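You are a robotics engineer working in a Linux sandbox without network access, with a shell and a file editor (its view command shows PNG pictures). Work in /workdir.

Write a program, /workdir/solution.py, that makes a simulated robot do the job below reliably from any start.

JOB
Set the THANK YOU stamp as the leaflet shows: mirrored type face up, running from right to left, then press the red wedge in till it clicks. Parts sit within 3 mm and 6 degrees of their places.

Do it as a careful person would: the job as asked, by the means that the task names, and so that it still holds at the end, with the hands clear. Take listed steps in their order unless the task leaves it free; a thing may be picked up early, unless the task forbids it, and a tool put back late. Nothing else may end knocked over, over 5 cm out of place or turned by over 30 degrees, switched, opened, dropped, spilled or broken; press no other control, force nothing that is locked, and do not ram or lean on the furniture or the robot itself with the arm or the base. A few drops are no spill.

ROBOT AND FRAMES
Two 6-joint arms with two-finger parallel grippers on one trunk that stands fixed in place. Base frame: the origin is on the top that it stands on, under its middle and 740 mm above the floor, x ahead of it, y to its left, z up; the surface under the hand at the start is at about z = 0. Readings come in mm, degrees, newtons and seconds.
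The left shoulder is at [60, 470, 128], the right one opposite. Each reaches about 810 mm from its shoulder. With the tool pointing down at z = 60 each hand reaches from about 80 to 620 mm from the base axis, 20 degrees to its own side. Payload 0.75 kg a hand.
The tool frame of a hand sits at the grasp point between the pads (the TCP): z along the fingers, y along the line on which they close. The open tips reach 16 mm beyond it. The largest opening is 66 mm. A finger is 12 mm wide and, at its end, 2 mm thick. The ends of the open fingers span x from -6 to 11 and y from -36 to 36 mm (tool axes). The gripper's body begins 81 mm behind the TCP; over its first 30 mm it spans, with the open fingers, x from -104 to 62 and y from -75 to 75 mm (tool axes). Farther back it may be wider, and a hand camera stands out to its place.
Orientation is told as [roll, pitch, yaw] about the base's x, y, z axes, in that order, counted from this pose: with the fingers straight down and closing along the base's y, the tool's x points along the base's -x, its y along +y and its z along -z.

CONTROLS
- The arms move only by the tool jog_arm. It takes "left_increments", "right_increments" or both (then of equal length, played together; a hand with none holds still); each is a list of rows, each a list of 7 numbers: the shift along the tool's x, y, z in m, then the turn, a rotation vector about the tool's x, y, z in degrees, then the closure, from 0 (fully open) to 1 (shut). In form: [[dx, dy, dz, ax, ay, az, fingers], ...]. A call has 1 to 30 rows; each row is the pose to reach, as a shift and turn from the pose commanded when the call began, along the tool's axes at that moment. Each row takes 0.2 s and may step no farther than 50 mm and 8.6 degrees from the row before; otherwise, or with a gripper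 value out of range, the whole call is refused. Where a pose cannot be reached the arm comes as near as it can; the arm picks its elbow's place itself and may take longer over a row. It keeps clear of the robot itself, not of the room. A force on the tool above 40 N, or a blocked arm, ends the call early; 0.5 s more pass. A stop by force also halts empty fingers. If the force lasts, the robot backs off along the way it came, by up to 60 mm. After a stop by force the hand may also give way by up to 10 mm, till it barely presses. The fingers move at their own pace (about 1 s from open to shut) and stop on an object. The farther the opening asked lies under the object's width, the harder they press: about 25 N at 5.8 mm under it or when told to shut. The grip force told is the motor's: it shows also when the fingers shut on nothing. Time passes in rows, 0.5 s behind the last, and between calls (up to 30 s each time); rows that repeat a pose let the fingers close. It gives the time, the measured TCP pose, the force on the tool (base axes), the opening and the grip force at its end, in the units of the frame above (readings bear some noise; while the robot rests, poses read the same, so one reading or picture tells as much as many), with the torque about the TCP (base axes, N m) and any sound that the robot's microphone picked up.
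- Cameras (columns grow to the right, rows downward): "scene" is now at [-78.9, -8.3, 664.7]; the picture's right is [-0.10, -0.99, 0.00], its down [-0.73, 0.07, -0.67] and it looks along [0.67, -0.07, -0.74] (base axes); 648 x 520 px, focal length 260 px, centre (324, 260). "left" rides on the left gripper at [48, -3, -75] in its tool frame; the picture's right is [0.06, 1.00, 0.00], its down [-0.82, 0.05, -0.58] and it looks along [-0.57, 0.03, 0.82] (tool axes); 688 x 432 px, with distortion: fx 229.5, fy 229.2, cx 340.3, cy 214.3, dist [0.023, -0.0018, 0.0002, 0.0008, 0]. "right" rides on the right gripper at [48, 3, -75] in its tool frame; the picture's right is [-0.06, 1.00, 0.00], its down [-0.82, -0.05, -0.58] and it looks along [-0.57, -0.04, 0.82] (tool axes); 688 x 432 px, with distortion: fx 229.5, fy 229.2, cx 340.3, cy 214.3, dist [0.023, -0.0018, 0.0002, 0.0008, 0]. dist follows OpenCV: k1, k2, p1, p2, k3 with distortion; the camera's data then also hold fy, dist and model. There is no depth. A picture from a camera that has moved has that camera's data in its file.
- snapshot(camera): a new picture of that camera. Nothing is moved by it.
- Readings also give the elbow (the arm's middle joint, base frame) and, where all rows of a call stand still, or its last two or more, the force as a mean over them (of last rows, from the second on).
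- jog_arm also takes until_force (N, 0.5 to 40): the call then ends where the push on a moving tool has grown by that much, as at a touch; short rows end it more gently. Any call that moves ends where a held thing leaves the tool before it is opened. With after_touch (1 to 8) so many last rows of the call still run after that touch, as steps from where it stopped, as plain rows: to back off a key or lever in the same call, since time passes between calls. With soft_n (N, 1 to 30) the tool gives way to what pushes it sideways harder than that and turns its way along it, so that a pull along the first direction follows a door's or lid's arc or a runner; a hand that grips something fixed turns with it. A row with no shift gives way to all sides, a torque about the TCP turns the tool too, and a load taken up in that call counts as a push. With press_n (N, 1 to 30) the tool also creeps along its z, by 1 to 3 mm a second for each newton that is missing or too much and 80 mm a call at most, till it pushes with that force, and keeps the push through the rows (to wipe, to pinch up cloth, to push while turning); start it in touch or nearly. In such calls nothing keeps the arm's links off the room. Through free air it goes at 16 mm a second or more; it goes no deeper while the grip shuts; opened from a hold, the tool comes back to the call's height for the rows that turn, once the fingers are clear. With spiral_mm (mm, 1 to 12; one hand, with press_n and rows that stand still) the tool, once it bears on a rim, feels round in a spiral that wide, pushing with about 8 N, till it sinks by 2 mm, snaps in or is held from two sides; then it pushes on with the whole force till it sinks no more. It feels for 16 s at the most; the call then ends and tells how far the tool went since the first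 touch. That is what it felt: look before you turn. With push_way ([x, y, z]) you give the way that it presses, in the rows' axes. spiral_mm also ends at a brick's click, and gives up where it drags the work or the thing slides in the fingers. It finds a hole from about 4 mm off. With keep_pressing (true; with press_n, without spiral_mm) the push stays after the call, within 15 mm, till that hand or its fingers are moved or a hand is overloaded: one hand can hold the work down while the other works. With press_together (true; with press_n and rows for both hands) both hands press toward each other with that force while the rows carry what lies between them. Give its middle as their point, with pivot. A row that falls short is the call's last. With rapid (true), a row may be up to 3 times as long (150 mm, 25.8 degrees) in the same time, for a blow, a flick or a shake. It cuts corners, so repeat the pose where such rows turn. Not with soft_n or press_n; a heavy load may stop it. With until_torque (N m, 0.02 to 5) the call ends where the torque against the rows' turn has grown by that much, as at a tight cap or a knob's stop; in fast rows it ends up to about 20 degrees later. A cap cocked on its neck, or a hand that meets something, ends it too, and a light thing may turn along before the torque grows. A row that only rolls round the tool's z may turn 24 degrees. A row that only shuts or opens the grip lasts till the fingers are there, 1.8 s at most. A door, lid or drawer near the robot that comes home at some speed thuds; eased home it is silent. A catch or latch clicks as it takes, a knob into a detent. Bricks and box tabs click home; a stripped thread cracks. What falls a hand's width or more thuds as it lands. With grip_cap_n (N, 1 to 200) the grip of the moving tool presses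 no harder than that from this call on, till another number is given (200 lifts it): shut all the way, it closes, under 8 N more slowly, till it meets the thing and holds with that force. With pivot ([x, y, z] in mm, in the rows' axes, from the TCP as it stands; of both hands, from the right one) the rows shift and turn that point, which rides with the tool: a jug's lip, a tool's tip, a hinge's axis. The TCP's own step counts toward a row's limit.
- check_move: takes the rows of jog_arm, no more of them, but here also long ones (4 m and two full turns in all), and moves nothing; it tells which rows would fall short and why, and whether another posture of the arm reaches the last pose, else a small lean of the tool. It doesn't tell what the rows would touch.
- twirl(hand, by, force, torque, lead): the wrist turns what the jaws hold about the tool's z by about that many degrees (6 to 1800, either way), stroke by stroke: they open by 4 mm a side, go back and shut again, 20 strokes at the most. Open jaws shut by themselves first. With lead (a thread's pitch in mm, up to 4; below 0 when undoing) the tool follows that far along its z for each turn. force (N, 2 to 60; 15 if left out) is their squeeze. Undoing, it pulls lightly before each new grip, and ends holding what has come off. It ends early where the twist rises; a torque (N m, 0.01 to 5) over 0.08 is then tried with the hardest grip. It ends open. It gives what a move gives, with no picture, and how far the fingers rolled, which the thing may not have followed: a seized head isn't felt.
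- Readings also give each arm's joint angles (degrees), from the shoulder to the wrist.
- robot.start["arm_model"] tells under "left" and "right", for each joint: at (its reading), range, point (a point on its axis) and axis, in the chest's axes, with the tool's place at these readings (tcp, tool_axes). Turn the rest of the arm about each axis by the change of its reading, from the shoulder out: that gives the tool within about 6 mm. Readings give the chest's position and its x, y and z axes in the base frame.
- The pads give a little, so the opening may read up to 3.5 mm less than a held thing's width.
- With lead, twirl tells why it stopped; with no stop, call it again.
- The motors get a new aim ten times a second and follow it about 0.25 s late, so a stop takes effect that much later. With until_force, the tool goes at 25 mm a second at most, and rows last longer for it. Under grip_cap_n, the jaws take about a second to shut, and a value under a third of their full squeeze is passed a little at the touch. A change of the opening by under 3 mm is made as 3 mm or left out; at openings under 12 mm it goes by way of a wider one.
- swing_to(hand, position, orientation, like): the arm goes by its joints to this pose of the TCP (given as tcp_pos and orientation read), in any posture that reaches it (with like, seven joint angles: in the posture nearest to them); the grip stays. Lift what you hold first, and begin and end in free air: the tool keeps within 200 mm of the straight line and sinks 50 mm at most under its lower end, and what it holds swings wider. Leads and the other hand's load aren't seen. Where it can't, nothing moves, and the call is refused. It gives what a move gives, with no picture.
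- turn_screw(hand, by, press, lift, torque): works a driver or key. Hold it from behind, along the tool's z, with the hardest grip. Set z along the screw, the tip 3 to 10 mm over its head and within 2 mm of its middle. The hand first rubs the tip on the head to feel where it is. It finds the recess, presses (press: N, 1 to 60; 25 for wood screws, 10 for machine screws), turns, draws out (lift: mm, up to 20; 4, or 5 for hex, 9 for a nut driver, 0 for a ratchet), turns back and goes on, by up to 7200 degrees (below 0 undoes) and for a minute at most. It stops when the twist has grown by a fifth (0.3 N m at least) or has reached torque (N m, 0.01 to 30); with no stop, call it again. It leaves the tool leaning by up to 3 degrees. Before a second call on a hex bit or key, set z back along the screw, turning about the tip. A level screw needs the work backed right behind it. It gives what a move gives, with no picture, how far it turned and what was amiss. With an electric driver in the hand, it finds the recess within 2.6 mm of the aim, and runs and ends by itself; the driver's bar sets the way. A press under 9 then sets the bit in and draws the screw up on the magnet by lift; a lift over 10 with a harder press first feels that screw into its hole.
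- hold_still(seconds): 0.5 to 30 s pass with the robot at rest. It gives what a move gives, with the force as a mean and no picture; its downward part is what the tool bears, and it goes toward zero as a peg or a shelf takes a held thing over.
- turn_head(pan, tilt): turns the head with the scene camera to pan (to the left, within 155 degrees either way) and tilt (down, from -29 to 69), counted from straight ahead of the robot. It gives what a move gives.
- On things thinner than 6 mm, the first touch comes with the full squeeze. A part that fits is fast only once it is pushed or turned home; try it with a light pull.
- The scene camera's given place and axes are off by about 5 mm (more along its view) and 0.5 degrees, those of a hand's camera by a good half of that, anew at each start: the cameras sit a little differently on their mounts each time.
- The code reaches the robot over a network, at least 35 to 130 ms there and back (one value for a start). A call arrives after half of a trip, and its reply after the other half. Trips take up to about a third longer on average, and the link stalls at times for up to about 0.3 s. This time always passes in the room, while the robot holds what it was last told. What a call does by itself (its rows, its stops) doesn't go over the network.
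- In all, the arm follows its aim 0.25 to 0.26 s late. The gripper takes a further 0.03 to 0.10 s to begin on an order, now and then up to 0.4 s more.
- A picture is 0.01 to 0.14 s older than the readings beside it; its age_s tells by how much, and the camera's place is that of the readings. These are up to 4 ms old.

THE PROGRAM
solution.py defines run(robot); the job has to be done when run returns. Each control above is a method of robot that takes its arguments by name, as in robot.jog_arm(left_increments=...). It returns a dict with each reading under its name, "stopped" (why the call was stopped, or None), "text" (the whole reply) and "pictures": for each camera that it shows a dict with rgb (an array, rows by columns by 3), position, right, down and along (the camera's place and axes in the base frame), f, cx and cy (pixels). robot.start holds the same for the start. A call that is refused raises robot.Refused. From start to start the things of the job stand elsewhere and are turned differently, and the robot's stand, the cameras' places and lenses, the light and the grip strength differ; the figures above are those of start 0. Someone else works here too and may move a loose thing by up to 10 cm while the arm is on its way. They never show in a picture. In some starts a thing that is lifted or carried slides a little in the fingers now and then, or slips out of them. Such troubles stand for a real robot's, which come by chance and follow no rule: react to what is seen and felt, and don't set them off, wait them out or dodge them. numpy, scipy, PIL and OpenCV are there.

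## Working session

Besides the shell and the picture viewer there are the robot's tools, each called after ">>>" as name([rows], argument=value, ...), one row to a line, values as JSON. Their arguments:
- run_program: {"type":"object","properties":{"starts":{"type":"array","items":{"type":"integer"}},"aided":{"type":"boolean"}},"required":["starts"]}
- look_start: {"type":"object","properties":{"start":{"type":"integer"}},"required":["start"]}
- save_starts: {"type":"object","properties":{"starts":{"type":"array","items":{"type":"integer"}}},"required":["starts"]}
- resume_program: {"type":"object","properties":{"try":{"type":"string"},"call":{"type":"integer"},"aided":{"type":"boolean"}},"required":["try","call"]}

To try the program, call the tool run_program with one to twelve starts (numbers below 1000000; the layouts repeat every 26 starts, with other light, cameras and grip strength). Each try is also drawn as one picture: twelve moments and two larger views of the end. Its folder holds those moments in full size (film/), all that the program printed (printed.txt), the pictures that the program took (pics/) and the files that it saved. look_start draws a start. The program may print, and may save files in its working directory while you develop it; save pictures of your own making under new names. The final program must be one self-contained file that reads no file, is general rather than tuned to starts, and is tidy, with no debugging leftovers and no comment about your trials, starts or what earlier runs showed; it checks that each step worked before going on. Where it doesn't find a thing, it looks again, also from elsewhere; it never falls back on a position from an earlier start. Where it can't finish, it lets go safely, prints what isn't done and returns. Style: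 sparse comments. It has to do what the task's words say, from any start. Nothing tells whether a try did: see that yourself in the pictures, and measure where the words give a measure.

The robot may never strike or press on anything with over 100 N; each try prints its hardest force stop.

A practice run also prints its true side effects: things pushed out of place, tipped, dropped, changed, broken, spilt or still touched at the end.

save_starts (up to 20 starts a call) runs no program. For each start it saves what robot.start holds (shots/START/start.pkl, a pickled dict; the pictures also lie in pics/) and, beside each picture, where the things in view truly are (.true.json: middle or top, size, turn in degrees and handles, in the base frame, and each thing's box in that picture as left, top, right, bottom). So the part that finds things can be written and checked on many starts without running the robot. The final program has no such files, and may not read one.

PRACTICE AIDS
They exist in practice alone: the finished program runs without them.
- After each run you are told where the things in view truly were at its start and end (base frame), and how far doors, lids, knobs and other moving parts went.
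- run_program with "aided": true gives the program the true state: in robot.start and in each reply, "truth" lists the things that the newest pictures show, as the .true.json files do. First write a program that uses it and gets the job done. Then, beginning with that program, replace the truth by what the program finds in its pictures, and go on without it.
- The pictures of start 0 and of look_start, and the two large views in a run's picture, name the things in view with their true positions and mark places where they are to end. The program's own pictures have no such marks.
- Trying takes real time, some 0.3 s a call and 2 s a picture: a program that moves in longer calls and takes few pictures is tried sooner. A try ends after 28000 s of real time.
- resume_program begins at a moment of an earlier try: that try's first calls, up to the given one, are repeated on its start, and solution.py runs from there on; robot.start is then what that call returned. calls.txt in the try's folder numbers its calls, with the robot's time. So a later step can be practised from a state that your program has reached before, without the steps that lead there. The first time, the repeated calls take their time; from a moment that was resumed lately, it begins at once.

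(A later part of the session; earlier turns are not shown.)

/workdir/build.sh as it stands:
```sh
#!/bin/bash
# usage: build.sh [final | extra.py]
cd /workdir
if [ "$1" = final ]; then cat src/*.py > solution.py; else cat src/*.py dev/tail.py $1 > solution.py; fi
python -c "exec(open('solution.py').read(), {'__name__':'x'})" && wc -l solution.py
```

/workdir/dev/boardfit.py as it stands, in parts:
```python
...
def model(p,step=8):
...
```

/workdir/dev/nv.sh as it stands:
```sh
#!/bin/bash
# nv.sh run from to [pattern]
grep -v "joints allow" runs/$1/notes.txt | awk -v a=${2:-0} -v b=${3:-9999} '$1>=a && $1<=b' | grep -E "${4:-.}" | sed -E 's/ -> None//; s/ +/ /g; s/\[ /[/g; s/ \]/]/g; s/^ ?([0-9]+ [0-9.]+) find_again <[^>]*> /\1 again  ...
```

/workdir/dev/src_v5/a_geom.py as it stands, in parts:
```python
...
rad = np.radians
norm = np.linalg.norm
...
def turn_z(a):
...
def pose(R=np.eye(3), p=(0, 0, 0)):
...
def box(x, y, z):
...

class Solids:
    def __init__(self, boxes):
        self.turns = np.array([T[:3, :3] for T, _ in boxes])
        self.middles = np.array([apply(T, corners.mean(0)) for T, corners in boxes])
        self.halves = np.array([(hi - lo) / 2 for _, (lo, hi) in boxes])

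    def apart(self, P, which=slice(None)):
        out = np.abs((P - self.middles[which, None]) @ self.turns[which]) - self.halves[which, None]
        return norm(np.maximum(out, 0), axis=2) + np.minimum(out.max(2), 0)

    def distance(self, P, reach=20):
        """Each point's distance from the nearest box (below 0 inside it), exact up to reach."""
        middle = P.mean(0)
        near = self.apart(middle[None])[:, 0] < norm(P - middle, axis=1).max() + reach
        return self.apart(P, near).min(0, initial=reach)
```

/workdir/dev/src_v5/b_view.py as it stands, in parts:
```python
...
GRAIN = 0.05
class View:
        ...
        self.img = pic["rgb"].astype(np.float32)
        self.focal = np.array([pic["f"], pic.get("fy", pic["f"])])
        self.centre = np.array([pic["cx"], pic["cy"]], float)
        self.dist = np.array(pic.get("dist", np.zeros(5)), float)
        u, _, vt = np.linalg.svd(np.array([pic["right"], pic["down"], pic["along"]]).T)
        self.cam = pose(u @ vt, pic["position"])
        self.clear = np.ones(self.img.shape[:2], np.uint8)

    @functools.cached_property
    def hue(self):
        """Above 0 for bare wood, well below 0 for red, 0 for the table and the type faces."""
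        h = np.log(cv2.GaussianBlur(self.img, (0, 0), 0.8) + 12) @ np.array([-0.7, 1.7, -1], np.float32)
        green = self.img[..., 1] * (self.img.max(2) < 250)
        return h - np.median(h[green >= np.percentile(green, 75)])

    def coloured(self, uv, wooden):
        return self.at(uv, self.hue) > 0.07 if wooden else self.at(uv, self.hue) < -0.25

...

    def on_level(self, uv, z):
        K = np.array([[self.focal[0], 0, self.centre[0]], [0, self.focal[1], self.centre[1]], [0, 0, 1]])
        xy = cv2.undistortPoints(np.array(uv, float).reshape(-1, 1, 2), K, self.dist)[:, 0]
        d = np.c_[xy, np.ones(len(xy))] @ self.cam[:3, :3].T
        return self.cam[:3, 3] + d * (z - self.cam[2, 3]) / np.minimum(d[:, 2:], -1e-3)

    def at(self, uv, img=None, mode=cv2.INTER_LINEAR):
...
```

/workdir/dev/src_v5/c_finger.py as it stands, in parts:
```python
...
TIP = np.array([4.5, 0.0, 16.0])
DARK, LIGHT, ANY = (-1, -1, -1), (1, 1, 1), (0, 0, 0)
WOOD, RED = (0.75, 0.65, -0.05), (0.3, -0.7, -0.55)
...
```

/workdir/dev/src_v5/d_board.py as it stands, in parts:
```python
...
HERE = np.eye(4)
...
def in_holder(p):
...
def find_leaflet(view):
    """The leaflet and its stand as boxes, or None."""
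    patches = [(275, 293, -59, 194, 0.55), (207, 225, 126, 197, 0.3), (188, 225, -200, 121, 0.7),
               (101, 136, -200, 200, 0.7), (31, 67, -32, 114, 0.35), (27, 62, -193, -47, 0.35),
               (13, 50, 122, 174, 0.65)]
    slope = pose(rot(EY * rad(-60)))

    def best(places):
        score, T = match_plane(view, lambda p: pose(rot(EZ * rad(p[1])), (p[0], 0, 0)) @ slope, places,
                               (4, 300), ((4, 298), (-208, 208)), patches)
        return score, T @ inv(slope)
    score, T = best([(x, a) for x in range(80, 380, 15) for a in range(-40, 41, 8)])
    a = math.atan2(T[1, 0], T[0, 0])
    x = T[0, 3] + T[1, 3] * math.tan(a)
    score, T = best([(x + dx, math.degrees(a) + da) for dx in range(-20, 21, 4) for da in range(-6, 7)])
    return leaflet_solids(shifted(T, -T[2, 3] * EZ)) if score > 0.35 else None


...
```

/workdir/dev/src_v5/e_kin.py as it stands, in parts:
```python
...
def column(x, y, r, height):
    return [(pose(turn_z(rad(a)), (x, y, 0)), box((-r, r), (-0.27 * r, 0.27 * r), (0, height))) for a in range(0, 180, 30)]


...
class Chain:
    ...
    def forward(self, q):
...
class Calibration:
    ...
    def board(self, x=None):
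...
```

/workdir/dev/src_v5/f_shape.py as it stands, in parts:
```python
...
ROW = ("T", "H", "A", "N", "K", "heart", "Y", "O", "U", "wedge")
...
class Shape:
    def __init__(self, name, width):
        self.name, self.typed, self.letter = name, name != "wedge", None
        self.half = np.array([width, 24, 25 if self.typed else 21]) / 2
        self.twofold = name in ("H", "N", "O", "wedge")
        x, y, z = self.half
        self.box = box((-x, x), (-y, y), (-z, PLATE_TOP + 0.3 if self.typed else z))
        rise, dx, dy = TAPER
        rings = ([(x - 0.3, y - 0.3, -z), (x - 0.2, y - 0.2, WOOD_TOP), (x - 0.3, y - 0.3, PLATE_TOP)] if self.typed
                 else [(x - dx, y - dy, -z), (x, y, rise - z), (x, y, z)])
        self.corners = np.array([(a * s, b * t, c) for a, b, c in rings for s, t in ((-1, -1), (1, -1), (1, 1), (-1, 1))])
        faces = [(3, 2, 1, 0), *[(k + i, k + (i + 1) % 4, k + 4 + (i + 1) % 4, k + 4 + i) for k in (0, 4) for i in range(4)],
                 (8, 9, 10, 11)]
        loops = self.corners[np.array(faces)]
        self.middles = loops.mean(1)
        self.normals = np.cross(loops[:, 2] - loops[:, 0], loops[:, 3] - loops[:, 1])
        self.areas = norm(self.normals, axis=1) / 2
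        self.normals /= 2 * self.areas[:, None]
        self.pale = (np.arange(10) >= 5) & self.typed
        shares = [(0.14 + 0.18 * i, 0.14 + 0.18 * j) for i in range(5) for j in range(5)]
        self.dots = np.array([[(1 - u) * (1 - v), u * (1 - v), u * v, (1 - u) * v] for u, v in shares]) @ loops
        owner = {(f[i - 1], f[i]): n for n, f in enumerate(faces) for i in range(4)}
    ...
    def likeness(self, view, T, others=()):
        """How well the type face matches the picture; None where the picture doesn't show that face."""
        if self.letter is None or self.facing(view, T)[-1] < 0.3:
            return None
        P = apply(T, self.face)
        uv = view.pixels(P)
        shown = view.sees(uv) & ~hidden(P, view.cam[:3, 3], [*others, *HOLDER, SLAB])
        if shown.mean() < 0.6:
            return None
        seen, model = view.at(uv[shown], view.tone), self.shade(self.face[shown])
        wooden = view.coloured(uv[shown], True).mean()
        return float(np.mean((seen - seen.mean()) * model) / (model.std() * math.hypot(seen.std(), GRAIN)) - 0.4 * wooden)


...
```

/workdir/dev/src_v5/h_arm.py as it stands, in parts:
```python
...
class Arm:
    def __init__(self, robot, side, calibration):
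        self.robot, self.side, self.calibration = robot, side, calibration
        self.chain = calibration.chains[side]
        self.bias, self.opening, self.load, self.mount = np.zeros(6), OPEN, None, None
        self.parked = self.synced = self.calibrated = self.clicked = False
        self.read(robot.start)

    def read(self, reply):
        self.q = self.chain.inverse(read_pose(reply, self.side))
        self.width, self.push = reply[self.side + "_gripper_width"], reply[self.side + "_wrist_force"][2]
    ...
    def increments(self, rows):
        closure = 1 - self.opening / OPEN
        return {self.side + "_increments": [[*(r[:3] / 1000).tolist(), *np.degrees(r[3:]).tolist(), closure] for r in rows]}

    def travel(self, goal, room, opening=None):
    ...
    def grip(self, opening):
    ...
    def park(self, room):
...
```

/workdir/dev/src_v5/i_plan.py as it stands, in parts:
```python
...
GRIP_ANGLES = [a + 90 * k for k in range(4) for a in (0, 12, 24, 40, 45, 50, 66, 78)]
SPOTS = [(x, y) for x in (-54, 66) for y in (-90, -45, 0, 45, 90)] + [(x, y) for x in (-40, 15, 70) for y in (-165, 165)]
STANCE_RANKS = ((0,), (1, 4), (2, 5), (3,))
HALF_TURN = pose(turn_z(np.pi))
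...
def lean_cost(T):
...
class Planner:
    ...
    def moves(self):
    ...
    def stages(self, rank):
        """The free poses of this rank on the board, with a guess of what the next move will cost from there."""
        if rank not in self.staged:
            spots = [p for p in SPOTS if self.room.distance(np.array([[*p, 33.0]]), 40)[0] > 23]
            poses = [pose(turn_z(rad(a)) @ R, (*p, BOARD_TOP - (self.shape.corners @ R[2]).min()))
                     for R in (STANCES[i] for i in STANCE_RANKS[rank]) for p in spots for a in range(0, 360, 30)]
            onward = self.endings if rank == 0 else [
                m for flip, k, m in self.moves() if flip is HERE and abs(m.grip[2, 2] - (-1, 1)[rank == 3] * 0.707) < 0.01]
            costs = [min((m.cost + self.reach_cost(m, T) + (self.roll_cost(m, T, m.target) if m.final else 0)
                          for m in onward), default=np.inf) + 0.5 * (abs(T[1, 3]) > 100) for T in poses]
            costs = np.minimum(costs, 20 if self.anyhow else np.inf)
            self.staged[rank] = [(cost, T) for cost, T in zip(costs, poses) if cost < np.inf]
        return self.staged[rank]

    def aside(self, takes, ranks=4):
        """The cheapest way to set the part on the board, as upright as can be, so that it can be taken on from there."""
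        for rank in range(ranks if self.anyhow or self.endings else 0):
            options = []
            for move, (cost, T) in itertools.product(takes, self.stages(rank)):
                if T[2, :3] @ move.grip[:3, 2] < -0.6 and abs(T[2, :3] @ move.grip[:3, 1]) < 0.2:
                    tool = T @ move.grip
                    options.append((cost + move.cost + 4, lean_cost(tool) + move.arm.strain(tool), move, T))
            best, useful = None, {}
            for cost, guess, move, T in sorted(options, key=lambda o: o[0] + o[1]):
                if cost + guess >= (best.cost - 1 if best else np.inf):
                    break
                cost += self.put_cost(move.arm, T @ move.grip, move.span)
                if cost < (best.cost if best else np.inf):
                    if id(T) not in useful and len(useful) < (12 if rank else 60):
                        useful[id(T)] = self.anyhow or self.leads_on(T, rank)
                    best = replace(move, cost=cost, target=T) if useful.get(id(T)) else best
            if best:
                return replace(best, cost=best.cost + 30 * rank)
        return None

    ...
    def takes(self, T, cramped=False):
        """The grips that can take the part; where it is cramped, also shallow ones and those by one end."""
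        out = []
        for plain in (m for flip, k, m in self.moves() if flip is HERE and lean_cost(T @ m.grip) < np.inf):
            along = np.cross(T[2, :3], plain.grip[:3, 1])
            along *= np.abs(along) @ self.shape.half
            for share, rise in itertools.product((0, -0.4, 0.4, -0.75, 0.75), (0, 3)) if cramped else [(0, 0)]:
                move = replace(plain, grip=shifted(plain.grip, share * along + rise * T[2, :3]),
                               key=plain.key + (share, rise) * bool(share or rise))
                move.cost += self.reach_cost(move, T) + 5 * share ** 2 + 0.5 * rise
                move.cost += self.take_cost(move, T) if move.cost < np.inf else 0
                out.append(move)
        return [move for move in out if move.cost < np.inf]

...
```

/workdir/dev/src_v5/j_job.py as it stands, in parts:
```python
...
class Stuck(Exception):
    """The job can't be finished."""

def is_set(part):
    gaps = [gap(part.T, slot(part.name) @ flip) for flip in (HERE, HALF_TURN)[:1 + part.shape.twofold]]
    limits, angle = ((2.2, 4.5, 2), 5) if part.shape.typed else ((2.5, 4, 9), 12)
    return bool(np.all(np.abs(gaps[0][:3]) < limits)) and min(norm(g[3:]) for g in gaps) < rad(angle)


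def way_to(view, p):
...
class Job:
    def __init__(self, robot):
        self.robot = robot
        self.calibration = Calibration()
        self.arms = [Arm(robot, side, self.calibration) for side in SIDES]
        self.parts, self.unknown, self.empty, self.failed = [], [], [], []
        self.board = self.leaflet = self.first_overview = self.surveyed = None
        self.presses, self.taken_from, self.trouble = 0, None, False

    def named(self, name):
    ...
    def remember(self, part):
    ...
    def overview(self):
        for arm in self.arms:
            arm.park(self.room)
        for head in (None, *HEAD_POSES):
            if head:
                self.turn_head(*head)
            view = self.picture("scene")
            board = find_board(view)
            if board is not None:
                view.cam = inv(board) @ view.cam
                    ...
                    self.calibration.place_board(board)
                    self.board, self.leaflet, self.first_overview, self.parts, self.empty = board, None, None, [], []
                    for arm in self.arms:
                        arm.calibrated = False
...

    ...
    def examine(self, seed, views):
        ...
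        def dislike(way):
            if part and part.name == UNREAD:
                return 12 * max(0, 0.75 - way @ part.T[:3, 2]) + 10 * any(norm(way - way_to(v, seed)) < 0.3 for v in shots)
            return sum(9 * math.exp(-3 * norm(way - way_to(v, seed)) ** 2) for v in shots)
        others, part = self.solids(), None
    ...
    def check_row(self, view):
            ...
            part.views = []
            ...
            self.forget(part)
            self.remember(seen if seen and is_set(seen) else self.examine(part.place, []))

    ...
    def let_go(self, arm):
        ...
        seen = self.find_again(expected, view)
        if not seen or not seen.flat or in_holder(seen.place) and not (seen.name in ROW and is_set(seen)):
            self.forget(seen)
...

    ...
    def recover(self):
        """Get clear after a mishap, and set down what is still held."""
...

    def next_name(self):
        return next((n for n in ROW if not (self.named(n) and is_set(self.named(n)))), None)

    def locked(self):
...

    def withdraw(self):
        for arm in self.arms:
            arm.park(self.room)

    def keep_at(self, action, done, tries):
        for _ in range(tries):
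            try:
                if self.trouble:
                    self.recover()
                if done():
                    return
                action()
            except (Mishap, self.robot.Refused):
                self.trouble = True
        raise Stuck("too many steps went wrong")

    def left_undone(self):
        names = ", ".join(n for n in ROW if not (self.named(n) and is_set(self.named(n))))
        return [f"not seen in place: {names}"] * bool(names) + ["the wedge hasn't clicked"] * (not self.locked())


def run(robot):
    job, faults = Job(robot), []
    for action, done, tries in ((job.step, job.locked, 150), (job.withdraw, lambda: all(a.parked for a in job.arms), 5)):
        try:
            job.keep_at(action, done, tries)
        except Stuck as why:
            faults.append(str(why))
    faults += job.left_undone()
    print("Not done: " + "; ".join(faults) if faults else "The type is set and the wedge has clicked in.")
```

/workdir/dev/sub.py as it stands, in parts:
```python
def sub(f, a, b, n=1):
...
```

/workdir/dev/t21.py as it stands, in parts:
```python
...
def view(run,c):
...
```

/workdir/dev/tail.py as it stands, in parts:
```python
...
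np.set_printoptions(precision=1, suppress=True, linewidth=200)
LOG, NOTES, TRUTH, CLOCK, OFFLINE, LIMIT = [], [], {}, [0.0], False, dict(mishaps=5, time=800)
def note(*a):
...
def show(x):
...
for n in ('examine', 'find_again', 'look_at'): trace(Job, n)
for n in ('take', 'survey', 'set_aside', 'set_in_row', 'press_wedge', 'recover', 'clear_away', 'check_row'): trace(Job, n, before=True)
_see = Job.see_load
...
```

```bash
cd /workdir; python - <<'E'
import sys,re; sys.path.insert(0,'dev')
from sub import sub
s=open('src/a_geom.py').read()
s='''"""Set the THANK YOU stamp.

The head's camera finds the board and what lies round it; the hands' cameras read each block and correct the arms'
readings against the board. Blocks are stood up where needed and set from right to left, then the wedge is pressed in.
"""
'''+s.replace('\n\n\n\nclass Solids:\n','\n\n\nclass Solids:\n')
open('src/a_geom.py','w').write(s)
sub('src/c_finger.py','DARK, LIGHT, ANY = (-1, -1, -1), (1, 1, 1), (0, 0, 0)','DARK, ANY = (-1, -1, -1), (0, 0, 0)')
s=open('src/b_view.py').read(); a=s.index('    def on_level'); b=s.index('    def at(')
open('src/b_view.py','w').write(s[:a]+s[b:])
sub('src/e_kin.py','''    return [(pose(turn_z(rad(a)), (x, y, 0)), box((-r, r), (-0.27 * r, 0.27 * r), (0, height))) for a in range(0, 180, 30)]
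''','''    slab = box((-r, r), (-0.27 * r, 0.27 * r), (0, height))
    return [(pose(turn_z(rad(a)), (x, y, 0)), slab) for a in range(0, 180, 30)]
''')
sub('src/f_shape.py','''        self.corners = np.array([(a * s, b * t, c) for a, b, c in rings for s, t in ((-1, -1), (1, -1), (1, 1), (-1, 1))])
        faces = [(3, 2, 1, 0), *[(k + i, k + (i + 1) % 4, k + 4 + (i + 1) % 4, k + 4 + i) for k in (0, 4) for i in range(4)],
                 (8, 9, 10, 11)]
''','''        signs = ((-1, -1), (1, -1), (1, 1), (-1, 1))
        self.corners = np.array([(a * s, b * t, c) for a, b, c in rings for s, t in signs])
        walls = [(k + i, k + (i + 1) % 4, k + 4 + (i + 1) % 4, k + 4 + i) for k in (0, 4) for i in range(4)]
        faces = [(3, 2, 1, 0), *walls, (8, 9, 10, 11)]
''')
sub('src/f_shape.py','''        wooden = view.coloured(uv[shown], True).mean()
        return float(np.mean((seen - seen.mean()) * model) / (model.std() * math.hypot(seen.std(), GRAIN)) - 0.4 * wooden)
''','''        correlation = np.mean((seen - seen.mean()) * model) / (model.std() * math.hypot(seen.std(), GRAIN))
        return float(correlation - 0.4 * view.coloured(uv[shown], True).mean())
''')
sub('src/h_arm.py','''        return {self.side + "_increments": [[*(r[:3] / 1000).tolist(), *np.degrees(r[3:]).tolist(), closure] for r in rows]}
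''','''        return {self.side + "_increments": [np.r_[r[:3] / 1000, np.degrees(r[3:]), closure].tolist() for r in rows]}
''')
sub('src/h_arm.py','''        self.read(robot.start)

''','''        self.read(robot.start)
        self.aim = self.chain.forward(self.q)

''')
sub('src/i_plan.py','''SPOTS = [(x, y) for x in (-54, 66) for y in (-90, -45, 0, 45, 90)] + [(x, y) for x in (-40, 15, 70) for y in (-165, 165)]
''','''SPOTS = [*itertools.product((-54, 66), (-90, -45, 0, 45, 90)), *itertools.product((-40, 15, 70), (-165, 165))]
''')
sub('src/i_plan.py','''            onward = self.endings if rank == 0 else [
                m for flip, k, m in self.moves() if flip is HERE and abs(m.grip[2, 2] - (-1, 1)[rank == 3] * 0.707) < 0.01]
''','''            slant = 0.707 if rank == 3 else -0.707
            onward = self.endings if rank == 0 else [m for m in self.plain_moves() if abs(m.grip[2, 2] - slant) < 0.01]
''')
sub('src/i_plan.py','''    @functools.cached_property
    def endings(self):''','''    def plain_moves(self):
        return (move for flip, _, move in self.moves() if flip is HERE)

    @functools.cached_property
    def endings(self):''')
sub('src/i_plan.py','''        for plain in (m for flip, k, m in self.moves() if flip is HERE and lean_cost(T @ m.grip) < np.inf):
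''','''        for plain in (m for m in self.plain_moves() if lean_cost(T @ m.grip) < np.inf):
''')
sub('src/i_plan.py','''"""The cheapest way to set the part on the board, as upright as can be, so that it can be taken on from there."""''','''"""The cheapest way to set the part on the board, as upright as can be and fit to be taken on from there."""''')
sub('src/j_job.py','''                return 12 * max(0, 0.75 - way @ part.T[:3, 2]) + 10 * any(norm(way - way_to(v, seed)) < 0.3 for v in shots)
''','''                repeated = any(norm(way - way_to(v, seed)) < 0.3 for v in shots)
                return 12 * max(0, 0.75 - way @ part.T[:3, 2]) + 10 * repeated
''')
sub('src/j_job.py','''def is_set(part):
    gaps =''','''def is_set(part):
    if part is None or part.name not in ROW:
        return False
    gaps =''')
sub('src/j_job.py','''            self.remember(seen if seen and is_set(seen) else''','''            self.remember(seen if is_set(seen) else''')
sub('src/j_job.py','''in_holder(seen.place) and not (seen.name in ROW and is_set(seen)):''','''in_holder(seen.place) and not is_set(seen):''')
sub('src/j_job.py','''        return next((n for n in ROW if not (self.named(n) and is_set(self.named(n)))), None)
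''','''        return next(iter(self.unset()), None)
''')
sub('src/j_job.py','''    def next_name(self):
''','''    def unset(self):
        return [name for name in ROW if not is_set(self.named(name))]

    def next_name(self):
''')
sub('src/j_job.py','''        names = ", ".join(n for n in ROW if not (self.named(n) and is_set(self.named(n))))
''','''        names = ", ".join(self.unset())
''')
sub('src/j_job.py','''        self.board = self.leaflet = self.first_overview = self.surveyed = None
        self.presses, self.taken_from, self.trouble = 0, None, False
''','''        self.board = self.first_overview = self.surveyed = self.taken_from = None
        self.leaflet, self.presses, self.fresh_starts, self.trouble = [], 0, 0, False
''')
sub('src/j_job.py','''self.parts, self.empty = board, None, None, [], []''','''self.parts, self.empty = board, [], None, [], []''')
sub('src/d_board.py','''"""The leaflet and its stand as boxes, or None."""''','''"""The leaflet and its stand as boxes; none if it doesn't show."""''')
sub('src/d_board.py','''if score > 0.35 else None''','''if score > 0.35 else []''')
s=open('src/j_job.py').read(); a=s.index('    def withdraw(')
s=s[:a]+'''    def withdraw(self):
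        for arm in self.arms:
            arm.park(self.room)

    def withdrawn(self):
        return all(arm.parked for arm in self.arms)

    def start_afresh(self):
        """Forget what was seen of the loose parts, in case some of it is wrong."""
        self.parts = [p for p in self.parts if is_set(p)]
        self.unknown, self.empty, self.failed, self.surveyed = [], [], [], None
        self.fresh_starts += 1

    def keep_at(self, action, done, tries):
        for _ in range(tries):
            try:
                if self.trouble:
                    self.recover()
                if done():
                    return
                action()
            except (Mishap, self.robot.Refused):
                self.trouble = True
            except Stuck:
                if self.fresh_starts == 2:
                    raise
                self.start_afresh()
        raise Stuck("too many steps went wrong")

    def left_undone(self):
        names = ", ".join(self.unset())
        return [f"not seen in place: {names}"] * bool(names) + ["the wedge hasn't clicked"] * (not self.locked())


def run(robot):
    job, faults = Job(robot), []
    for action, done, tries in ((job.step, job.locked, 150), (job.withdraw, job.withdrawn, 5)):
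        try:
            job.keep_at(action, done, tries)
        except Stuck as why:
            faults.append(str(why))
    faults += job.left_undone()
    print("Not done: " + "; ".join(faults) if faults else "The type is set and the wedge has clicked in.")
'''
open('src/j_job.py','w').write(s)
import glob
for i,f in enumerate(sorted(glob.glob('src/*.py'))):
    t=open(f).read().strip('\n')+'\n'
    open(f,'w').write(('\n\n' if i else '')+t)
E
sed -i "s/for n in ('take', 'survey',/for n in ('start_afresh', 'take', 'survey',/" dev/tail.py; ./build.sh final; awk 'length>120{print FILENAME": "FNR": "length}' src/*.py; grep -n "#" solution.py; python - <<'E'
import re
s=open('/workdir/solution.py').read(); print(len(re.findall(r'\n\n\n\n',s)), len(re.findall(r' +\n',s)))
E
```

```text
1822 solution.py
23:# Geometry (mm, radians)
114:# Pictures and the fitting of edge models to them
281:# The gripper as its own camera sees it (tool frame)
320:# The type board; its frame, on the table under the holder's middle, is the frame of the job
431:# The arms: nominal kinematics, and the errors of the readings as learnt from pictures of the board
549:# The parts: x across the row, y toward the letter's top, z out of the type face
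695:# Finding the parts
922:# Moving an arm; poses are the tool's true poses in the board's frame
1164:# Planning: which hand takes a part how, and where it sets it down
1338:# The job
1402:    # Looking
1584:    # Handling
1616:            # A block that is canted in the channel would lift the holder with it.
0 0
```

```bash
cd /workdir; sed -i 's/dict(mishaps=5, time=800)/dict(mishaps=8, time=1400)/' dev/tail.py; ./build.sh
```

```text
1905 solution.py
```

>>> run_program(starts=[130,131,132,133,134,135,136,137,138,139,140,141], aided=true)

```text
start 130: the program ran to its end; ended at 528 s after 338 calls; force stops 0; side effects: none; picture: runs/029_start130/film.png
truly, at the start (base frame, mm): letter t block middle [264.0, 289.0, 12.0], turned 19.0 degrees; letter h block middle [351.0, -359.0, 16.0], turned -151.0 degrees; letter a block middle [242.0, -234.0, 20.0], turned -10.0 degrees; letter n block middle [431.0, 142.0, 12.0], turned -61.0 degrees; letter k block middle [256.0, -374.0, 9.0], turned -40.0 degrees; heart block middle [445.0, 196.0, 12.0], turned 73.0 degrees; letter y block middle [259.0, 122.0, 20.0], turned -50.0 degrees; letter o block middle [343.0, 291.0, 12.0], turned 140.0 degrees; letter u block middle [294.0, -270.0, 20.0], turned 86.0 degrees; locking wedge middle [206.0, -279.0, 7.0], turned 173.0 degrees; stamp holder middle [302.0, -43.0, 19.0], turned -90.0 degrees; letter l block middle [357.0, -256.0, 20.0], turned -87.0 degrees; type board middle [317.0, -43.0, 8.0], turned -90.0 degrees; letter e block middle [277.0, 170.0, 20.0], turned -95.0 degrees; leaflet middle [571.0, -59.0, 133.0], turned -88.0 degrees
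truly, at the end (base frame, mm): letter t block middle [301.0, -128.0, 32.0], turned -90.0 degrees; letter h block middle [301.0, -110.0, 32.0], turned -90.0 degrees; letter a block middle [301.0, -91.0, 32.0], turned -90.0 degrees; letter n block middle [301.0, -72.0, 32.0], turned -90.0 degrees; letter k block middle [301.0, -54.0, 32.0], turned -90.0 degrees; heart block middle [301.0, -34.0, 32.0], turned -90.0 degrees; letter y block middle [301.0, -15.0, 32.0], turned -90.0 degrees; letter o block middle [301.0, 4.0, 32.0], turned 90.0 degrees; letter u block middle [301.0, 24.0, 32.0], turned -90.0 degrees; locking wedge middle [301.0, 41.0, 31.0], turned -90.0 degrees; letter l block middle [356.0, -256.0, 20.0], turned -87.0 degrees; letter e block middle [277.0, 170.0, 20.0], turned -95.0 degrees; stamp holder middle [301.0, -43.0, 19.0], turned -90.0 degrees; type board middle [317.0, -43.0, 8.0], turned -90.0 degrees
The type is set and the wedge has clicked in.
calls 338 sim 528 real 1018 cpu 35 mishaps []

start 131: the program ran to its end; ended at 466 s after 303 calls; force stops 0; side effects: none; picture: runs/029_start131/film.png
truly, at the start (base frame, mm): letter t block middle [241.0, 272.0, 16.0], turned 165.0 degrees; letter h block middle [190.0, -310.0, 20.0], turned 19.0 degrees; letter a block middle [217.0, -196.0, 20.0], turned -179.0 degrees; letter n block middle [207.0, 163.0, 20.0], turned 32.0 degrees; letter k block middle [241.0, -370.0, 12.0], turned -107.0 degrees; heart block middle [282.0, 242.0, 12.0], turned -65.0 degrees; letter y block middle [291.0, 122.0, 12.0], turned 162.0 degrees; letter o block middle [154.0, 299.0, 12.0], turned -82.0 degrees; letter u block middle [142.0, -254.0, 20.0], turned 125.0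 degrees; locking wedge middle [102.0, -262.0, 15.0], turned 144.0 degrees; leaflet middle [426.0, -9.0, 133.0], turned -92.0 degrees; stamp holder middle [152.0, -43.0, 19.0], turned -90.0 degrees; type board middle [167.0, -43.0, 8.0], turned -90.0 degrees; letter l block middle [207.0, -256.0, 20.0], turned -87.0 degrees; letter e block middle [127.0, 170.0, 20.0], turned -95.0 degrees
truly, at the end (base frame, mm): letter t block middle [152.0, -127.0, 32.0], turned -90.0 degrees; letter h block middle [152.0, -109.0, 32.0], turned 90.0 degrees; letter a block middle [152.0, -90.0, 32.0], turned -90.0 degrees; letter n block middle [152.0, -72.0, 32.0], turned 90.0 degrees; letter k block middle [152.0, -53.0, 32.0], turned -90.0 degrees; heart block middle [152.0, -34.0, 32.0], turned -90.0 degrees; letter y block middle [152.0, -14.0, 32.0], turned -90.0 degrees; letter o block middle [152.0, 4.0, 32.0], turned -90.0 degrees; letter u block middle [152.0, 25.0, 32.0], turned -90.0 degrees; locking wedge middle [152.0, 42.0, 31.0], turned -90.0 degrees; letter l block middle [207.0, -256.0, 20.0], turned -87.0 degrees; letter e block middle [127.0, 170.0, 20.0], turned -95.0 degrees; stamp holder middle [152.0, -43.0, 19.0], turned -90.0 degrees; type board middle [167.0, -43.0, 8.0], turned -90.0 degrees
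The type is set and the wedge has clicked in.
calls 303 sim 466 real 866 cpu 32 mishaps []

start 132: the program ran to its end; ended at 578 s after 358 calls; force stops 0; side effects: none; picture: runs/029_start132/film.png
truly, at the start (base frame, mm): letter t block middle [289.0, 215.0, 20.0], turned -11.0 degrees; letter h block middle [257.0, -273.0, 12.0], turned 180.0 degrees; letter a block middle [163.0, -265.0, 12.0], turned -38.0 degrees; letter n block middle [386.0, 240.0, 12.0], turned -42.0 degrees; letter k block middle [294.0, -209.0, 20.0], turned -36.0 degrees; heart block middle [364.0, 392.0, 12.0], turned -99.0 degrees; letter y block middle [212.0, 382.0, 12.0], turned -7.0 degrees; letter o block middle [156.0, 288.0, 16.0], turned 82.0 degrees; letter u block middle [300.0, -268.0, 12.0], turned -167.0 degrees; locking wedge middle [161.0, -142.0, 7.0], turned -175.0 degrees; letter l block middle [307.0, -156.0, 20.0], turned -87.0 degrees; stamp holder middle [252.0, 57.0, 19.0], turned -90.0 degrees; type board middle [267.0, 57.0, 8.0], turned -90.0 degrees; leaflet middle [530.0, 95.0, 133.0], turned -95.0 degrees; letter e block middle [227.0, 270.0, 20.0], turned -95.0 degrees
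truly, at the end (base frame, mm): letter t block middle [252.0, -28.0, 32.0], turned -90.0 degrees; letter h block middle [252.0, -10.0, 32.0], turned -90.0 degrees; letter a block middle [252.0, 9.0, 32.0], turned -90.0 degrees; letter n block middle [252.0, 28.0, 32.0], turned -90.0 degrees; letter k block middle [252.0, 46.0, 32.0], turned -90.0 degrees; heart block middle [252.0, 66.0, 32.0], turned -90.0 degrees; letter y block middle [252.0, 85.0, 32.0], turned -90.0 degrees; letter o block middle [253.0, 104.0, 32.0], turned -90.0 degrees; letter u block middle [252.0, 124.0, 32.0], turned -90.0 degrees; locking wedge middle [252.0, 141.0, 31.0], turned 90.0 degrees; letter e block middle [227.0, 270.0, 20.0], turned -95.0 degrees; letter l block middle [307.0, -156.0, 20.0], turned -87.0 degrees; stamp holder middle [252.0, 57.0, 19.0], turned -90.0 degrees; type board middle [267.0, 57.0, 8.0], turned -90.0 degrees; leaflet middle [530.0, 95.0, 133.0], turned -95.0 degrees
The type is set and the wedge has clicked in.
calls 358 sim 578 real 1055 cpu 48 mishaps [' 89 take the grip missed']

start 133: the program ran to its end; ended at 573 s after 350 calls; force stops 0; side effects: none; picture: runs/029_start133/film.png
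truly, at the start (base frame, mm): letter t block middle [155.0, 356.0, 12.0], turned -118.0 degrees; letter h block middle [231.0, -241.0, 20.0], turned -114.0 degrees; letter a block middle [49.0, -277.0, 9.0], turned -69.0 degrees; letter n block middle [293.0, 312.0, 12.0], turned 150.0 degrees; letter k block middle [48.0, -234.0, 9.0], turned 36.0 degrees; heart block middle [57.0, 204.0, 16.0], turned 172.0 degrees; letter y block middle [218.0, 280.0, 20.0], turned -139.0 degrees; letter o block middle [278.0, 216.0, 12.0], turned 152.0 degrees; letter u block middle [189.0, -248.0, 20.0], turned 54.0 degrees; locking wedge middle [166.0, -183.0, 15.0], turned 12.0 degrees; leaflet middle [430.0, 127.0, 133.0], turned -87.0 degrees; stamp holder middle [152.0, 7.0, 19.0], turned -90.0 degrees; type board middle [167.0, 7.0, 8.0], turned -90.0 degrees; letter l block middle [207.0, -206.0, 20.0], turned -87.0 degrees; letter e block middle [127.0, 220.0, 20.0], turned -95.0 degrees
truly, at the end (base frame, mm): letter t block middle [152.0, -78.0, 32.0], turned -90.0 degrees; letter h block middle [152.0, -60.0, 32.0], turned -90.0 degrees; letter a block middle [152.0, -41.0, 32.0], turned -90.0 degrees; letter n block middle [153.0, -22.0, 32.0], turned 90.0 degrees; letter k block middle [152.0, -4.0, 32.0], turned -90.0 degrees; heart block middle [153.0, 16.0, 32.0], turned -90.0 degrees; letter y block middle [153.0, 35.0, 32.0], turned -90.0 degrees; letter o block middle [152.0, 54.0, 32.0], turned -89.0 degrees; letter u block middle [152.0, 74.0, 32.0], turned -90.0 degrees; locking wedge middle [152.0, 91.0, 31.0], turned -90.0 degrees; letter l block middle [207.0, -206.0, 20.0], turned -87.0 degrees; letter e block middle [127.0, 220.0, 20.0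], turned -95.0 degrees; leaflet middle [430.0, 127.0, 133.0], turned -87.0 degrees
The type is set and the wedge has clicked in.
calls 350 sim 573 real 1118 cpu 36 mishaps []

start 134: the program ran to its end; ended at 606 s after 367 calls; force stops 0; side effects: none; picture: runs/029_start134/film.png
truly, at the start (base frame, mm): letter t block middle [232.0, 229.0, 20.0], turned -178.0 degrees; letter h block middle [190.0, -105.0, 20.0], turned 111.0 degrees; letter a block middle [150.0, -112.0, 20.0], turned -17.0 degrees; letter n block middle [174.0, 389.0, 12.0], turned 126.0 degrees; letter k block middle [215.0, -195.0, 20.0], turned -27.0 degrees; heart block middle [335.0, 214.0, 12.0], turned -61.0 degrees; letter y block middle [324.0, 312.0, 16.0], turned -49.0 degrees; letter o block middle [289.0, 400.0, 12.0], turned -120.0 degrees; letter u block middle [146.0, -209.0, 20.0], turned -134.0 degrees; locking wedge middle [199.0, -268.0, 7.0], turned -110.0 degrees; leaflet middle [470.0, 2.0, 133.0], turned -90.0 degrees; letter l block middle [257.0, -156.0, 20.0], turned -87.0 degrees; stamp holder middle [202.0, 57.0, 19.0], turned -90.0 degrees; type board middle [217.0, 57.0, 8.0], turned -90.0 degrees; letter e block middle [177.0, 270.0, 20.0], turned -95.0 degrees
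truly, at the end (base frame, mm): letter t block middle [201.0, -28.0, 32.0], turned -90.0 degrees; letter h block middle [201.0, -10.0, 32.0], turned 90.0 degrees; letter a block middle [201.0, 9.0, 32.0], turned -90.0 degrees; letter n block middle [201.0, 28.0, 32.0], turned 90.0 degrees; letter k block middle [201.0, 46.0, 32.0], turned -90.0 degrees; heart block middle [201.0, 66.0, 32.0], turned -90.0 degrees; letter y block middle [201.0, 85.0, 32.0], turned -90.0 degrees; letter o block middle [201.0, 104.0, 32.0], turned -89.0 degrees; letter u block middle [201.0, 124.0, 32.0], turned -90.0 degrees; locking wedge middle [201.0, 141.0, 31.0], turned -90.0 degrees; letter e block middle [176.0, 270.0, 20.0], turned -95.0 degrees; letter l block middle [257.0, -156.0, 20.0], turned -87.0 degrees; stamp holder middle [201.0, 56.0, 19.0], turned -90.0 degrees; type board middle [216.0, 57.0, 8.0], turned -90.0 degrees
The type is set and the wedge has clicked in.
calls 367 sim 606 real 1110 cpu 58 mishaps ["114 set_in_row the part doesn't go in"]

start 135: the program ran to its end; ended at 502 s after 302 calls; force stops 0; side effects: none; picture: runs/029_start135/film.png
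truly, at the start (base frame, mm): letter t block middle [255.0, 299.0, 12.0], turned -110.0 degrees; letter h block middle [220.0, -311.0, 20.0], turned -22.0 degrees; letter a block middle [201.0, -214.0, 20.0], turned 19.0 degrees; letter n block middle [328.0, 306.0, 12.0], turned -6.0 degrees; letter k block middle [180.0, -261.0, 20.0], turned -46.0 degrees; heart block middle [107.0, 186.0, 16.0], turned 144.0 degrees; letter y block middle [246.0, 217.0, 20.0], turned -38.0 degrees; letter o block middle [345.0, 163.0, 12.0], turned -42.0 degrees; letter u block middle [249.0, -218.0, 20.0], turned -152.0 degrees; locking wedge middle [127.0, -364.0, 7.0], turned 21.0 degrees; leaflet middle [468.0, -143.0, 133.0], turned -93.0 degrees; letter l block middle [257.0, -256.0, 20.0], turned -87.0 degrees; letter e block middle [177.0, 170.0, 20.0], turned -95.0 degrees; stamp holder middle [202.0, -43.0, 19.0], turned -90.0 degrees; type board middle [217.0, -43.0, 8.0], turned -90.0 degrees
truly, at the end (base frame, mm): letter t block middle [202.0, -128.0, 32.0], turned -90.0 degrees; letter h block middle [202.0, -110.0, 32.0], turned 90.0 degrees; letter a block middle [202.0, -91.0, 32.0], turned -90.0 degrees; letter n block middle [202.0, -72.0, 32.0], turned -90.0 degrees; letter k block middle [202.0, -54.0, 32.0], turned -90.0 degrees; heart block middle [202.0, -34.0, 32.0], turned -90.0 degrees; letter y block middle [202.0, -15.0, 32.0], turned -90.0 degrees; letter o block middle [202.0, 4.0, 32.0], turned -90.0 degrees; letter u block middle [202.0, 24.0, 32.0], turned -90.0 degrees; locking wedge middle [202.0, 41.0, 31.0], turned -89.0 degrees; letter l block middle [257.0, -256.0, 20.0], turned -87.0 degrees; letter e block middle [177.0,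 170.0, 20.0], turned -95.0 degrees; leaflet middle [468.0, -143.0, 133.0], turned -93.0 degrees; stamp holder middle [202.0, -44.0, 19.0], turned -90.0 degrees; type board middle [217.0, -43.0, 8.0], turned -90.0 degrees
The type is set and the wedge has clicked in.
calls 302 sim 502 real 991 cpu 40 mishaps []

start 136: the program ran to its end; ended at 458 s after 305 calls; force stops 0; side effects: none; picture: runs/029_start136/film.png
truly, at the start (base frame, mm): letter t block middle [191.0, 213.0, 20.0], turned -71.0 degrees; letter h block middle [207.0, -304.0, 20.0], turned -96.0 degrees; letter a block middle [203.0, -372.0, 12.0], turned 107.0 degrees; letter n block middle [150.0, 223.0, 20.0], turned -162.0 degrees; letter k block middle [257.0, -368.0, 12.0], turned 35.0 degrees; heart block middle [215.0, 274.0, 16.0], turned -24.0 degrees; letter y block middle [274.0, 270.0, 12.0], turned 148.0 degrees; letter o block middle [162.0, 301.0, 12.0], turned 170.0 degrees; letter u block middle [207.0, -208.0, 20.0], turned -85.0 degrees; locking wedge middle [58.0, -275.0, 7.0], turned -152.0 degrees; leaflet middle [429.0, -136.0, 133.0], turned -91.0 degrees; stamp holder middle [152.0, -43.0, 19.0], turned -90.0 degrees; type board middle [167.0, -43.0, 8.0], turned -90.0 degrees; letter l block middle [207.0, -256.0, 20.0], turned -87.0 degrees; letter e block middle [127.0, 170.0, 20.0], turned -95.0 degrees
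truly, at the end (base frame, mm): letter t block middle [152.0, -128.0, 32.0], turned -90.0 degrees; letter h block middle [152.0, -110.0, 32.0], turned -90.0 degrees; letter a block middle [152.0, -91.0, 32.0], turned -90.0 degrees; letter n block middle [152.0, -72.0, 32.0], turned -90.0 degrees; letter k block middle [152.0, -54.0, 32.0], turned -90.0 degrees; heart block middle [152.0, -34.0, 32.0], turned -90.0 degrees; letter y block middle [152.0, -15.0, 32.0], turned -90.0 degrees; letter o block middle [152.0, 3.0, 32.0], turned 90.0 degrees; letter u block middle [152.0, 23.0, 32.0], turned -90.0 degrees; locking wedge middle [152.0, 41.0, 31.0], turned -90.0 degrees; letter l block middle [207.0, -256.0, 20.0], turned -87.0 degrees; letter e block middle [127.0, 170.0, 20.0], turned -95.0 degrees; leaflet middle [429.0, -136.0, 133.0], turned -91.0 degrees; stamp holder middle [152.0, -43.0, 19.0], turned -90.0 degrees; type board middle [167.0, -43.0, 8.0], turned -90.0 degrees
The type is set and the wedge has clicked in.
calls 305 sim 458 real 861 cpu 32 mishaps []

start 137: the program ran to its end; ended at 462 s after 300 calls; force stops 0; side effects: none; picture: runs/029_start137/film.png
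truly, at the start (base frame, mm): letter t block middle [322.0, 298.0, 12.0], turned 22.0 degrees; letter h block middle [307.0, -304.0, 20.0], turned -96.0 degrees; letter a block middle [201.0, -266.0, 20.0], turned -97.0 degrees; letter n block middle [253.0, 270.0, 12.0], turned -94.0 degrees; letter k block middle [202.0, -357.0, 12.0], turned -106.0 degrees; heart block middle [259.0, 217.0, 20.0], turned -77.0 degrees; letter y block middle [390.0, 247.0, 12.0], turned 115.0 degrees; letter o block middle [157.0, 185.0, 12.0], turned 91.0 degrees; letter u block middle [292.0, -221.0, 20.0], turned -161.0 degrees; locking wedge middle [212.0, -197.0, 15.0], turned 62.0 degrees; leaflet middle [477.0, -21.0, 133.0], turned -89.0 degrees; stamp holder middle [252.0, -43.0, 19.0], turned -90.0 degrees; type board middle [267.0, -43.0, 8.0], turned -90.0 degrees; letter l block middle [307.0, -256.0, 20.0], turned -87.0 degrees; letter e block middle [227.0, 170.0, 20.0], turned -95.0 degrees
truly, at the end (base frame, mm): letter t block middle [252.0, -128.0, 32.0], turned -90.0 degrees; letter h block middle [252.0, -110.0, 32.0], turned -90.0 degrees; letter a block middle [252.0, -91.0, 32.0], turned -90.0 degrees; letter n block middle [252.0, -72.0, 32.0], turned -90.0 degrees; letter k block middle [252.0, -54.0, 32.0], turned -90.0 degrees; heart block middle [252.0, -34.0, 32.0], turned -90.0 degrees; letter y block middle [252.0, -15.0, 32.0], turned -90.0 degrees; letter o block middle [252.0, 3.0, 32.0], turned 90.0 degrees; letter u block middle [252.0, 24.0, 32.0], turned -90.0 degrees; locking wedge middle [252.0, 41.0, 31.0], turned -90.0 degrees; letter l block middle [307.0, -256.0, 20.0], turned -87.0 degrees; letter e block middle [227.0,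 170.0, 20.0], turned -95.0 degrees; stamp holder middle [252.0, -44.0, 19.0], turned -90.0 degrees; type board middle [267.0, -43.0, 8.0], turned -90.0 degrees
The type is set and the wedge has clicked in.
calls 300 sim 462 real 853 cpu 28 mishaps []

start 138: the program ran to its end; ended at 407 s after 268 calls; force stops 0; side effects: none; picture: runs/029_start138/film.png
truly, at the start (base frame, mm): letter t block middle [263.0, 337.0, 12.0], turned -48.0 degrees; letter h block middle [105.0, -249.0, 20.0], turned -101.0 degrees; letter a block middle [213.0, -319.0, 12.0], turned -104.0 degrees; letter n block middle [122.0, 186.0, 20.0], turned 87.0 degrees; letter k block middle [99.0, -139.0, 20.0], turned -74.0 degrees; heart block middle [159.0, 267.0, 20.0], turned 168.0 degrees; letter y block middle [192.0, 346.0, 12.0], turned -48.0 degrees; letter o block middle [297.0, 268.0, 12.0], turned 83.0 degrees; letter u block middle [165.0, -190.0, 20.0], turned 3.0 degrees; locking wedge middle [168.0, -265.0, 15.0], turned 135.0 degrees; leaflet middle [427.0, 15.0, 133.0], turned -80.0 degrees; letter l block middle [207.0, -206.0, 20.0], turned -87.0 degrees; stamp holder middle [152.0, 7.0, 19.0], turned -90.0 degrees; type board middle [167.0, 7.0, 8.0], turned -90.0 degrees; letter e block middle [127.0, 220.0, 20.0], turned -95.0 degrees
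truly, at the end (base frame, mm): letter t block middle [152.0, -78.0, 32.0], turned -90.0 degrees; letter h block middle [152.0, -60.0, 32.0], turned -90.0 degrees; letter a block middle [151.0, -41.0, 32.0], turned -90.0 degrees; letter n block middle [152.0, -22.0, 32.0], turned 90.0 degrees; letter k block middle [151.0, -4.0, 32.0], turned -90.0 degrees; heart block middle [152.0, 16.0, 32.0], turned -90.0 degrees; letter y block middle [152.0, 35.0, 32.0], turned -90.0 degrees; letter o block middle [152.0, 53.0, 32.0], turned 90.0 degrees; letter u block middle [152.0, 73.0, 32.0], turned -91.0 degrees; locking wedge middle [152.0, 91.0, 31.0], turned -91.0 degrees; letter l block middle [207.0, -206.0, 20.0], turned -87.0 degrees; letter e block middle [127.0, 220.0, 20.0], turned -95.0 degrees; leaflet middle [427.0, 15.0, 133.0], turned -80.0 degrees; stamp holder middle [152.0, 7.0, 19.0], turned -90.0 degrees
The type is set and the wedge has clicked in.
calls 268 sim 407 real 774 cpu 25 mishaps []

start 139: the program ran to its end; ended at 507 s after 320 calls; force stops 0; side effects: none; picture: runs/029_start139/film.png
truly, at the start (base frame, mm): letter t block middle [148.0, 277.0, 20.0], turned 161.0 degrees; letter h block middle [247.0, -319.0, 12.0], turned -170.0 degrees; letter a block middle [200.0, -139.0, 20.0], turned 104.0 degrees; letter n block middle [174.0, 167.0, 20.0], turned -77.0 degrees; letter k block middle [47.0, -160.0, 9.0], turned -152.0 degrees; heart block middle [289.0, 197.0, 12.0], turned 90.0 degrees; letter y block middle [209.0, 271.0, 20.0], turned 45.0 degrees; letter o block middle [185.0, 341.0, 12.0], turned 28.0 degrees; letter u block middle [89.0, -321.0, 12.0], turned -13.0 degrees; locking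 wedge middle [159.0, -221.0, 15.0], turned -95.0 degrees; leaflet middle [411.0, -50.0, 133.0], turned -89.0 degrees; letter l block middle [207.0, -206.0, 20.0], turned -87.0 degrees; letter e block middle [127.0, 220.0, 20.0], turned -95.0 degrees; stamp holder middle [152.0, 7.0, 19.0], turned -90.0 degrees; type board middle [167.0, 7.0, 8.0], turned -90.0 degrees
truly, at the end (base frame, mm): letter t block middle [152.0, -78.0, 32.0], turned -90.0 degrees; letter h block middle [152.0, -60.0, 32.0], turned -90.0 degrees; letter a block middle [152.0, -41.0, 32.0], turned -90.0 degrees; letter n block middle [152.0, -22.0, 32.0], turned -90.0 degrees; letter k block middle [152.0, -4.0, 32.0], turned -90.0 degrees; heart block middle [153.0, 16.0, 32.0], turned -90.0 degrees; letter y block middle [153.0, 35.0, 32.0], turned -90.0 degrees; letter o block middle [153.0, 54.0, 32.0], turned 90.0 degrees; letter u block middle [153.0, 74.0, 32.0], turned -90.0 degrees; locking wedge middle [152.0, 91.0, 31.0], turned 90.0 degrees; letter l block middle [207.0, -206.0, 20.0], turned -87.0 degrees; letter e block middle [127.0, 220.0, 20.0], turned -95.0 degrees; leaflet middle [411.0, -50.0, 133.0], turned -89.0 degrees; stamp holder middle [152.0, 7.0, 19.0], turned -90.0 degrees
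The type is set and the wedge has clicked in.
calls 320 sim 507 real 934 cpu 31 mishaps []

start 140: the program ran to its end; ended at 606 s after 380 calls; force stops 0; side effects: none; picture: runs/029_start140/film.png
truly, at the start (base frame, mm): letter t block middle [289.0, 209.0, 20.0], turned 27.0 degrees; letter h block middle [277.0, -157.0, 20.0], turned 72.0 degrees; letter a block middle [299.0, -315.0, 9.0], turned 102.0 degrees; letter n block middle [296.0, 355.0, 12.0], turned 168.0 degrees; letter k block middle [214.0, -154.0, 20.0], turned 173.0 degrees; heart block middle [242.0, 351.0, 12.0], turned -114.0 degrees; letter y block middle [209.0, 258.0, 20.0], turned 137.0 degrees; letter o block middle [327.0, 307.0, 12.0], turned 85.0 degrees; letter u block middle [168.0, -167.0, 20.0], turned -177.0 degrees; locking wedge middle [197.0, -220.0, 15.0], turned -73.0 degrees; leaflet middle [473.0, -95.0, 133.0], turned -97.0 degrees; letter l block middle [257.0, -206.0, 20.0], turned -87.0 degrees; stamp holder middle [202.0, 7.0, 19.0], turned -90.0 degrees; type board middle [217.0, 7.0, 8.0], turned -90.0 degrees; letter e block middle [177.0, 220.0, 20.0], turned -95.0 degrees
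truly, at the end (base frame, mm): letter t block middle [201.0, -78.0, 32.0], turned -90.0 degrees; letter h block middle [201.0, -60.0, 32.0], turned 90.0 degrees; letter a block middle [201.0, -41.0, 32.0], turned -90.0 degrees; letter n block middle [202.0, -22.0, 32.0], turned 90.0 degrees; letter k block middle [201.0, -4.0, 32.0], turned -90.0 degrees; heart block middle [202.0, 16.0, 32.0], turned -90.0 degrees; letter y block middle [202.0, 35.0, 32.0], turned -90.0 degrees; letter o block middle [201.0, 54.0, 32.0], turned 90.0 degrees; letter u block middle [201.0, 74.0, 32.0], turned -90.0 degrees; locking wedge middle [201.0, 91.0, 31.0], turned -90.0 degrees; letter e block middle [177.0, 220.0, 20.0], turned -95.0 degrees; letter l block middle [257.0, -206.0, 20.0], turned -87.0 degrees; leaflet middle [473.0, -95.0, 133.0], turned -97.0 degrees; stamp holder middle [201.0, 7.0, 19.0], turned -90.0 degrees; type board middle [217.0, 7.0, 8.0], turned -90.0 degrees
The type is set and the wedge has clicked in.
calls 380 sim 606 real 1132 cpu 48 mishaps [" 50 set_in_row the part doesn't go in", " 74 set_in_row the part doesn't go in"]

start 141: the program ran to its end; ended at 1407 s after 800 calls; force stops 0; side effects: none; picture: runs/029_start141/film.png
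truly, at the start (base frame, mm): letter t block middle [388.0, 214.0, 12.0], turned 81.0 degrees; letter h block middle [291.0, -271.0, 12.0], turned -173.0 degrees; letter a block middle [251.0, -190.0, 20.0], turned 113.0 degrees; letter n block middle [264.0, 229.0, 20.0], turned -31.0 degrees; letter k block middle [201.0, -188.0, 20.0], turned -16.0 degrees; heart block middle [213.0, 386.0, 11.0], turned 88.0 degrees; letter y block middle [308.0, 394.0, 12.0], turned 59.0 degrees; letter o block middle [258.0, 400.0, 12.0], turned -156.0 degrees; letter u block middle [163.0, -272.0, 12.0], turned 33.0 degrees; locking wedge middle [112.0, -125.0, 7.0], turned 36.0 degrees; letter l block middle [307.0, -156.0, 20.0], turned -87.0 degrees; stamp holder middle [252.0, 57.0, 19.0], turned -90.0 degrees; leaflet middle [522.0, 99.0, 133.0], turned -89.0 degrees; type board middle [267.0, 57.0, 8.0], turned -90.0 degrees; letter e block middle [227.0, 270.0, 20.0], turned -95.0 degrees
truly, at the end (base frame, mm): letter t block middle [253.0, -28.0, 32.0], turned -90.0 degrees; letter h block middle [253.0, -10.0, 32.0], turned -90.0 degrees; letter a block middle [252.0, 10.0, 32.0], turned -90.0 degrees; letter n block middle [253.0, 29.0, 32.0], turned 90.0 degrees; letter k block middle [252.0, 47.0, 32.0], turned -90.0 degrees; heart block middle [213.0, 386.0, 11.0], turned 88.0 degrees; letter y block middle [308.0, 394.0, 12.0], turned 59.0 degrees; letter o block middle [319.0, 56.0, 20.0], turned -90.0 degrees; letter u block middle [163.0, -272.0, 12.0], turned 33.0 degrees; locking wedge middle [112.0, -125.0, 7.0], turned 36.0 degrees; stamp holder middle [252.0, 56.0, 19.0], turned -90.0 degrees; type board middle [267.0, 57.0, 8.0], turned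 -90.0 degrees; leaflet middle [522.0, 99.0, 133.0], turned -89.0 degrees; letter l block middle [307.0, -156.0, 20.0], turned -87.0 degrees; letter e block middle [227.0, 270.0, 20.0], turned -95.0 degrees
CK[0] > LIMIT['time']: raise TimeoutError('dev limit')
                                                                                         ^^^^^^^^^^^^^^^^^^^^^^^^^^^^^^^
TimeoutError: dev limit

calls 800 sim 1406 real 2914 cpu 447 mishaps ['800back (most recent call last):\n  File "soluti']
```

```bash
cd /workdir; W=230 dev/nv.sh 029_start141 0 330 'heart|MISH|clear|TEXT|afresh' | head -50
```

```text
153 230.5 > survey heart
155 234.7 > clear_away 
169 263.0 > clear_away 
185 297.8 > clear_away 
199 322.5 > clear_away 
213 348.4 > clear_away 
227 373.8 > clear_away 
241 399.5 > clear_away 
255 424.7 > clear_away 
269 450.6 > clear_away 
283 475.5 > clear_away 
297 500.5 > clear_away 
311 525.5 > clear_away 
325 550.6 > clear_away 
```

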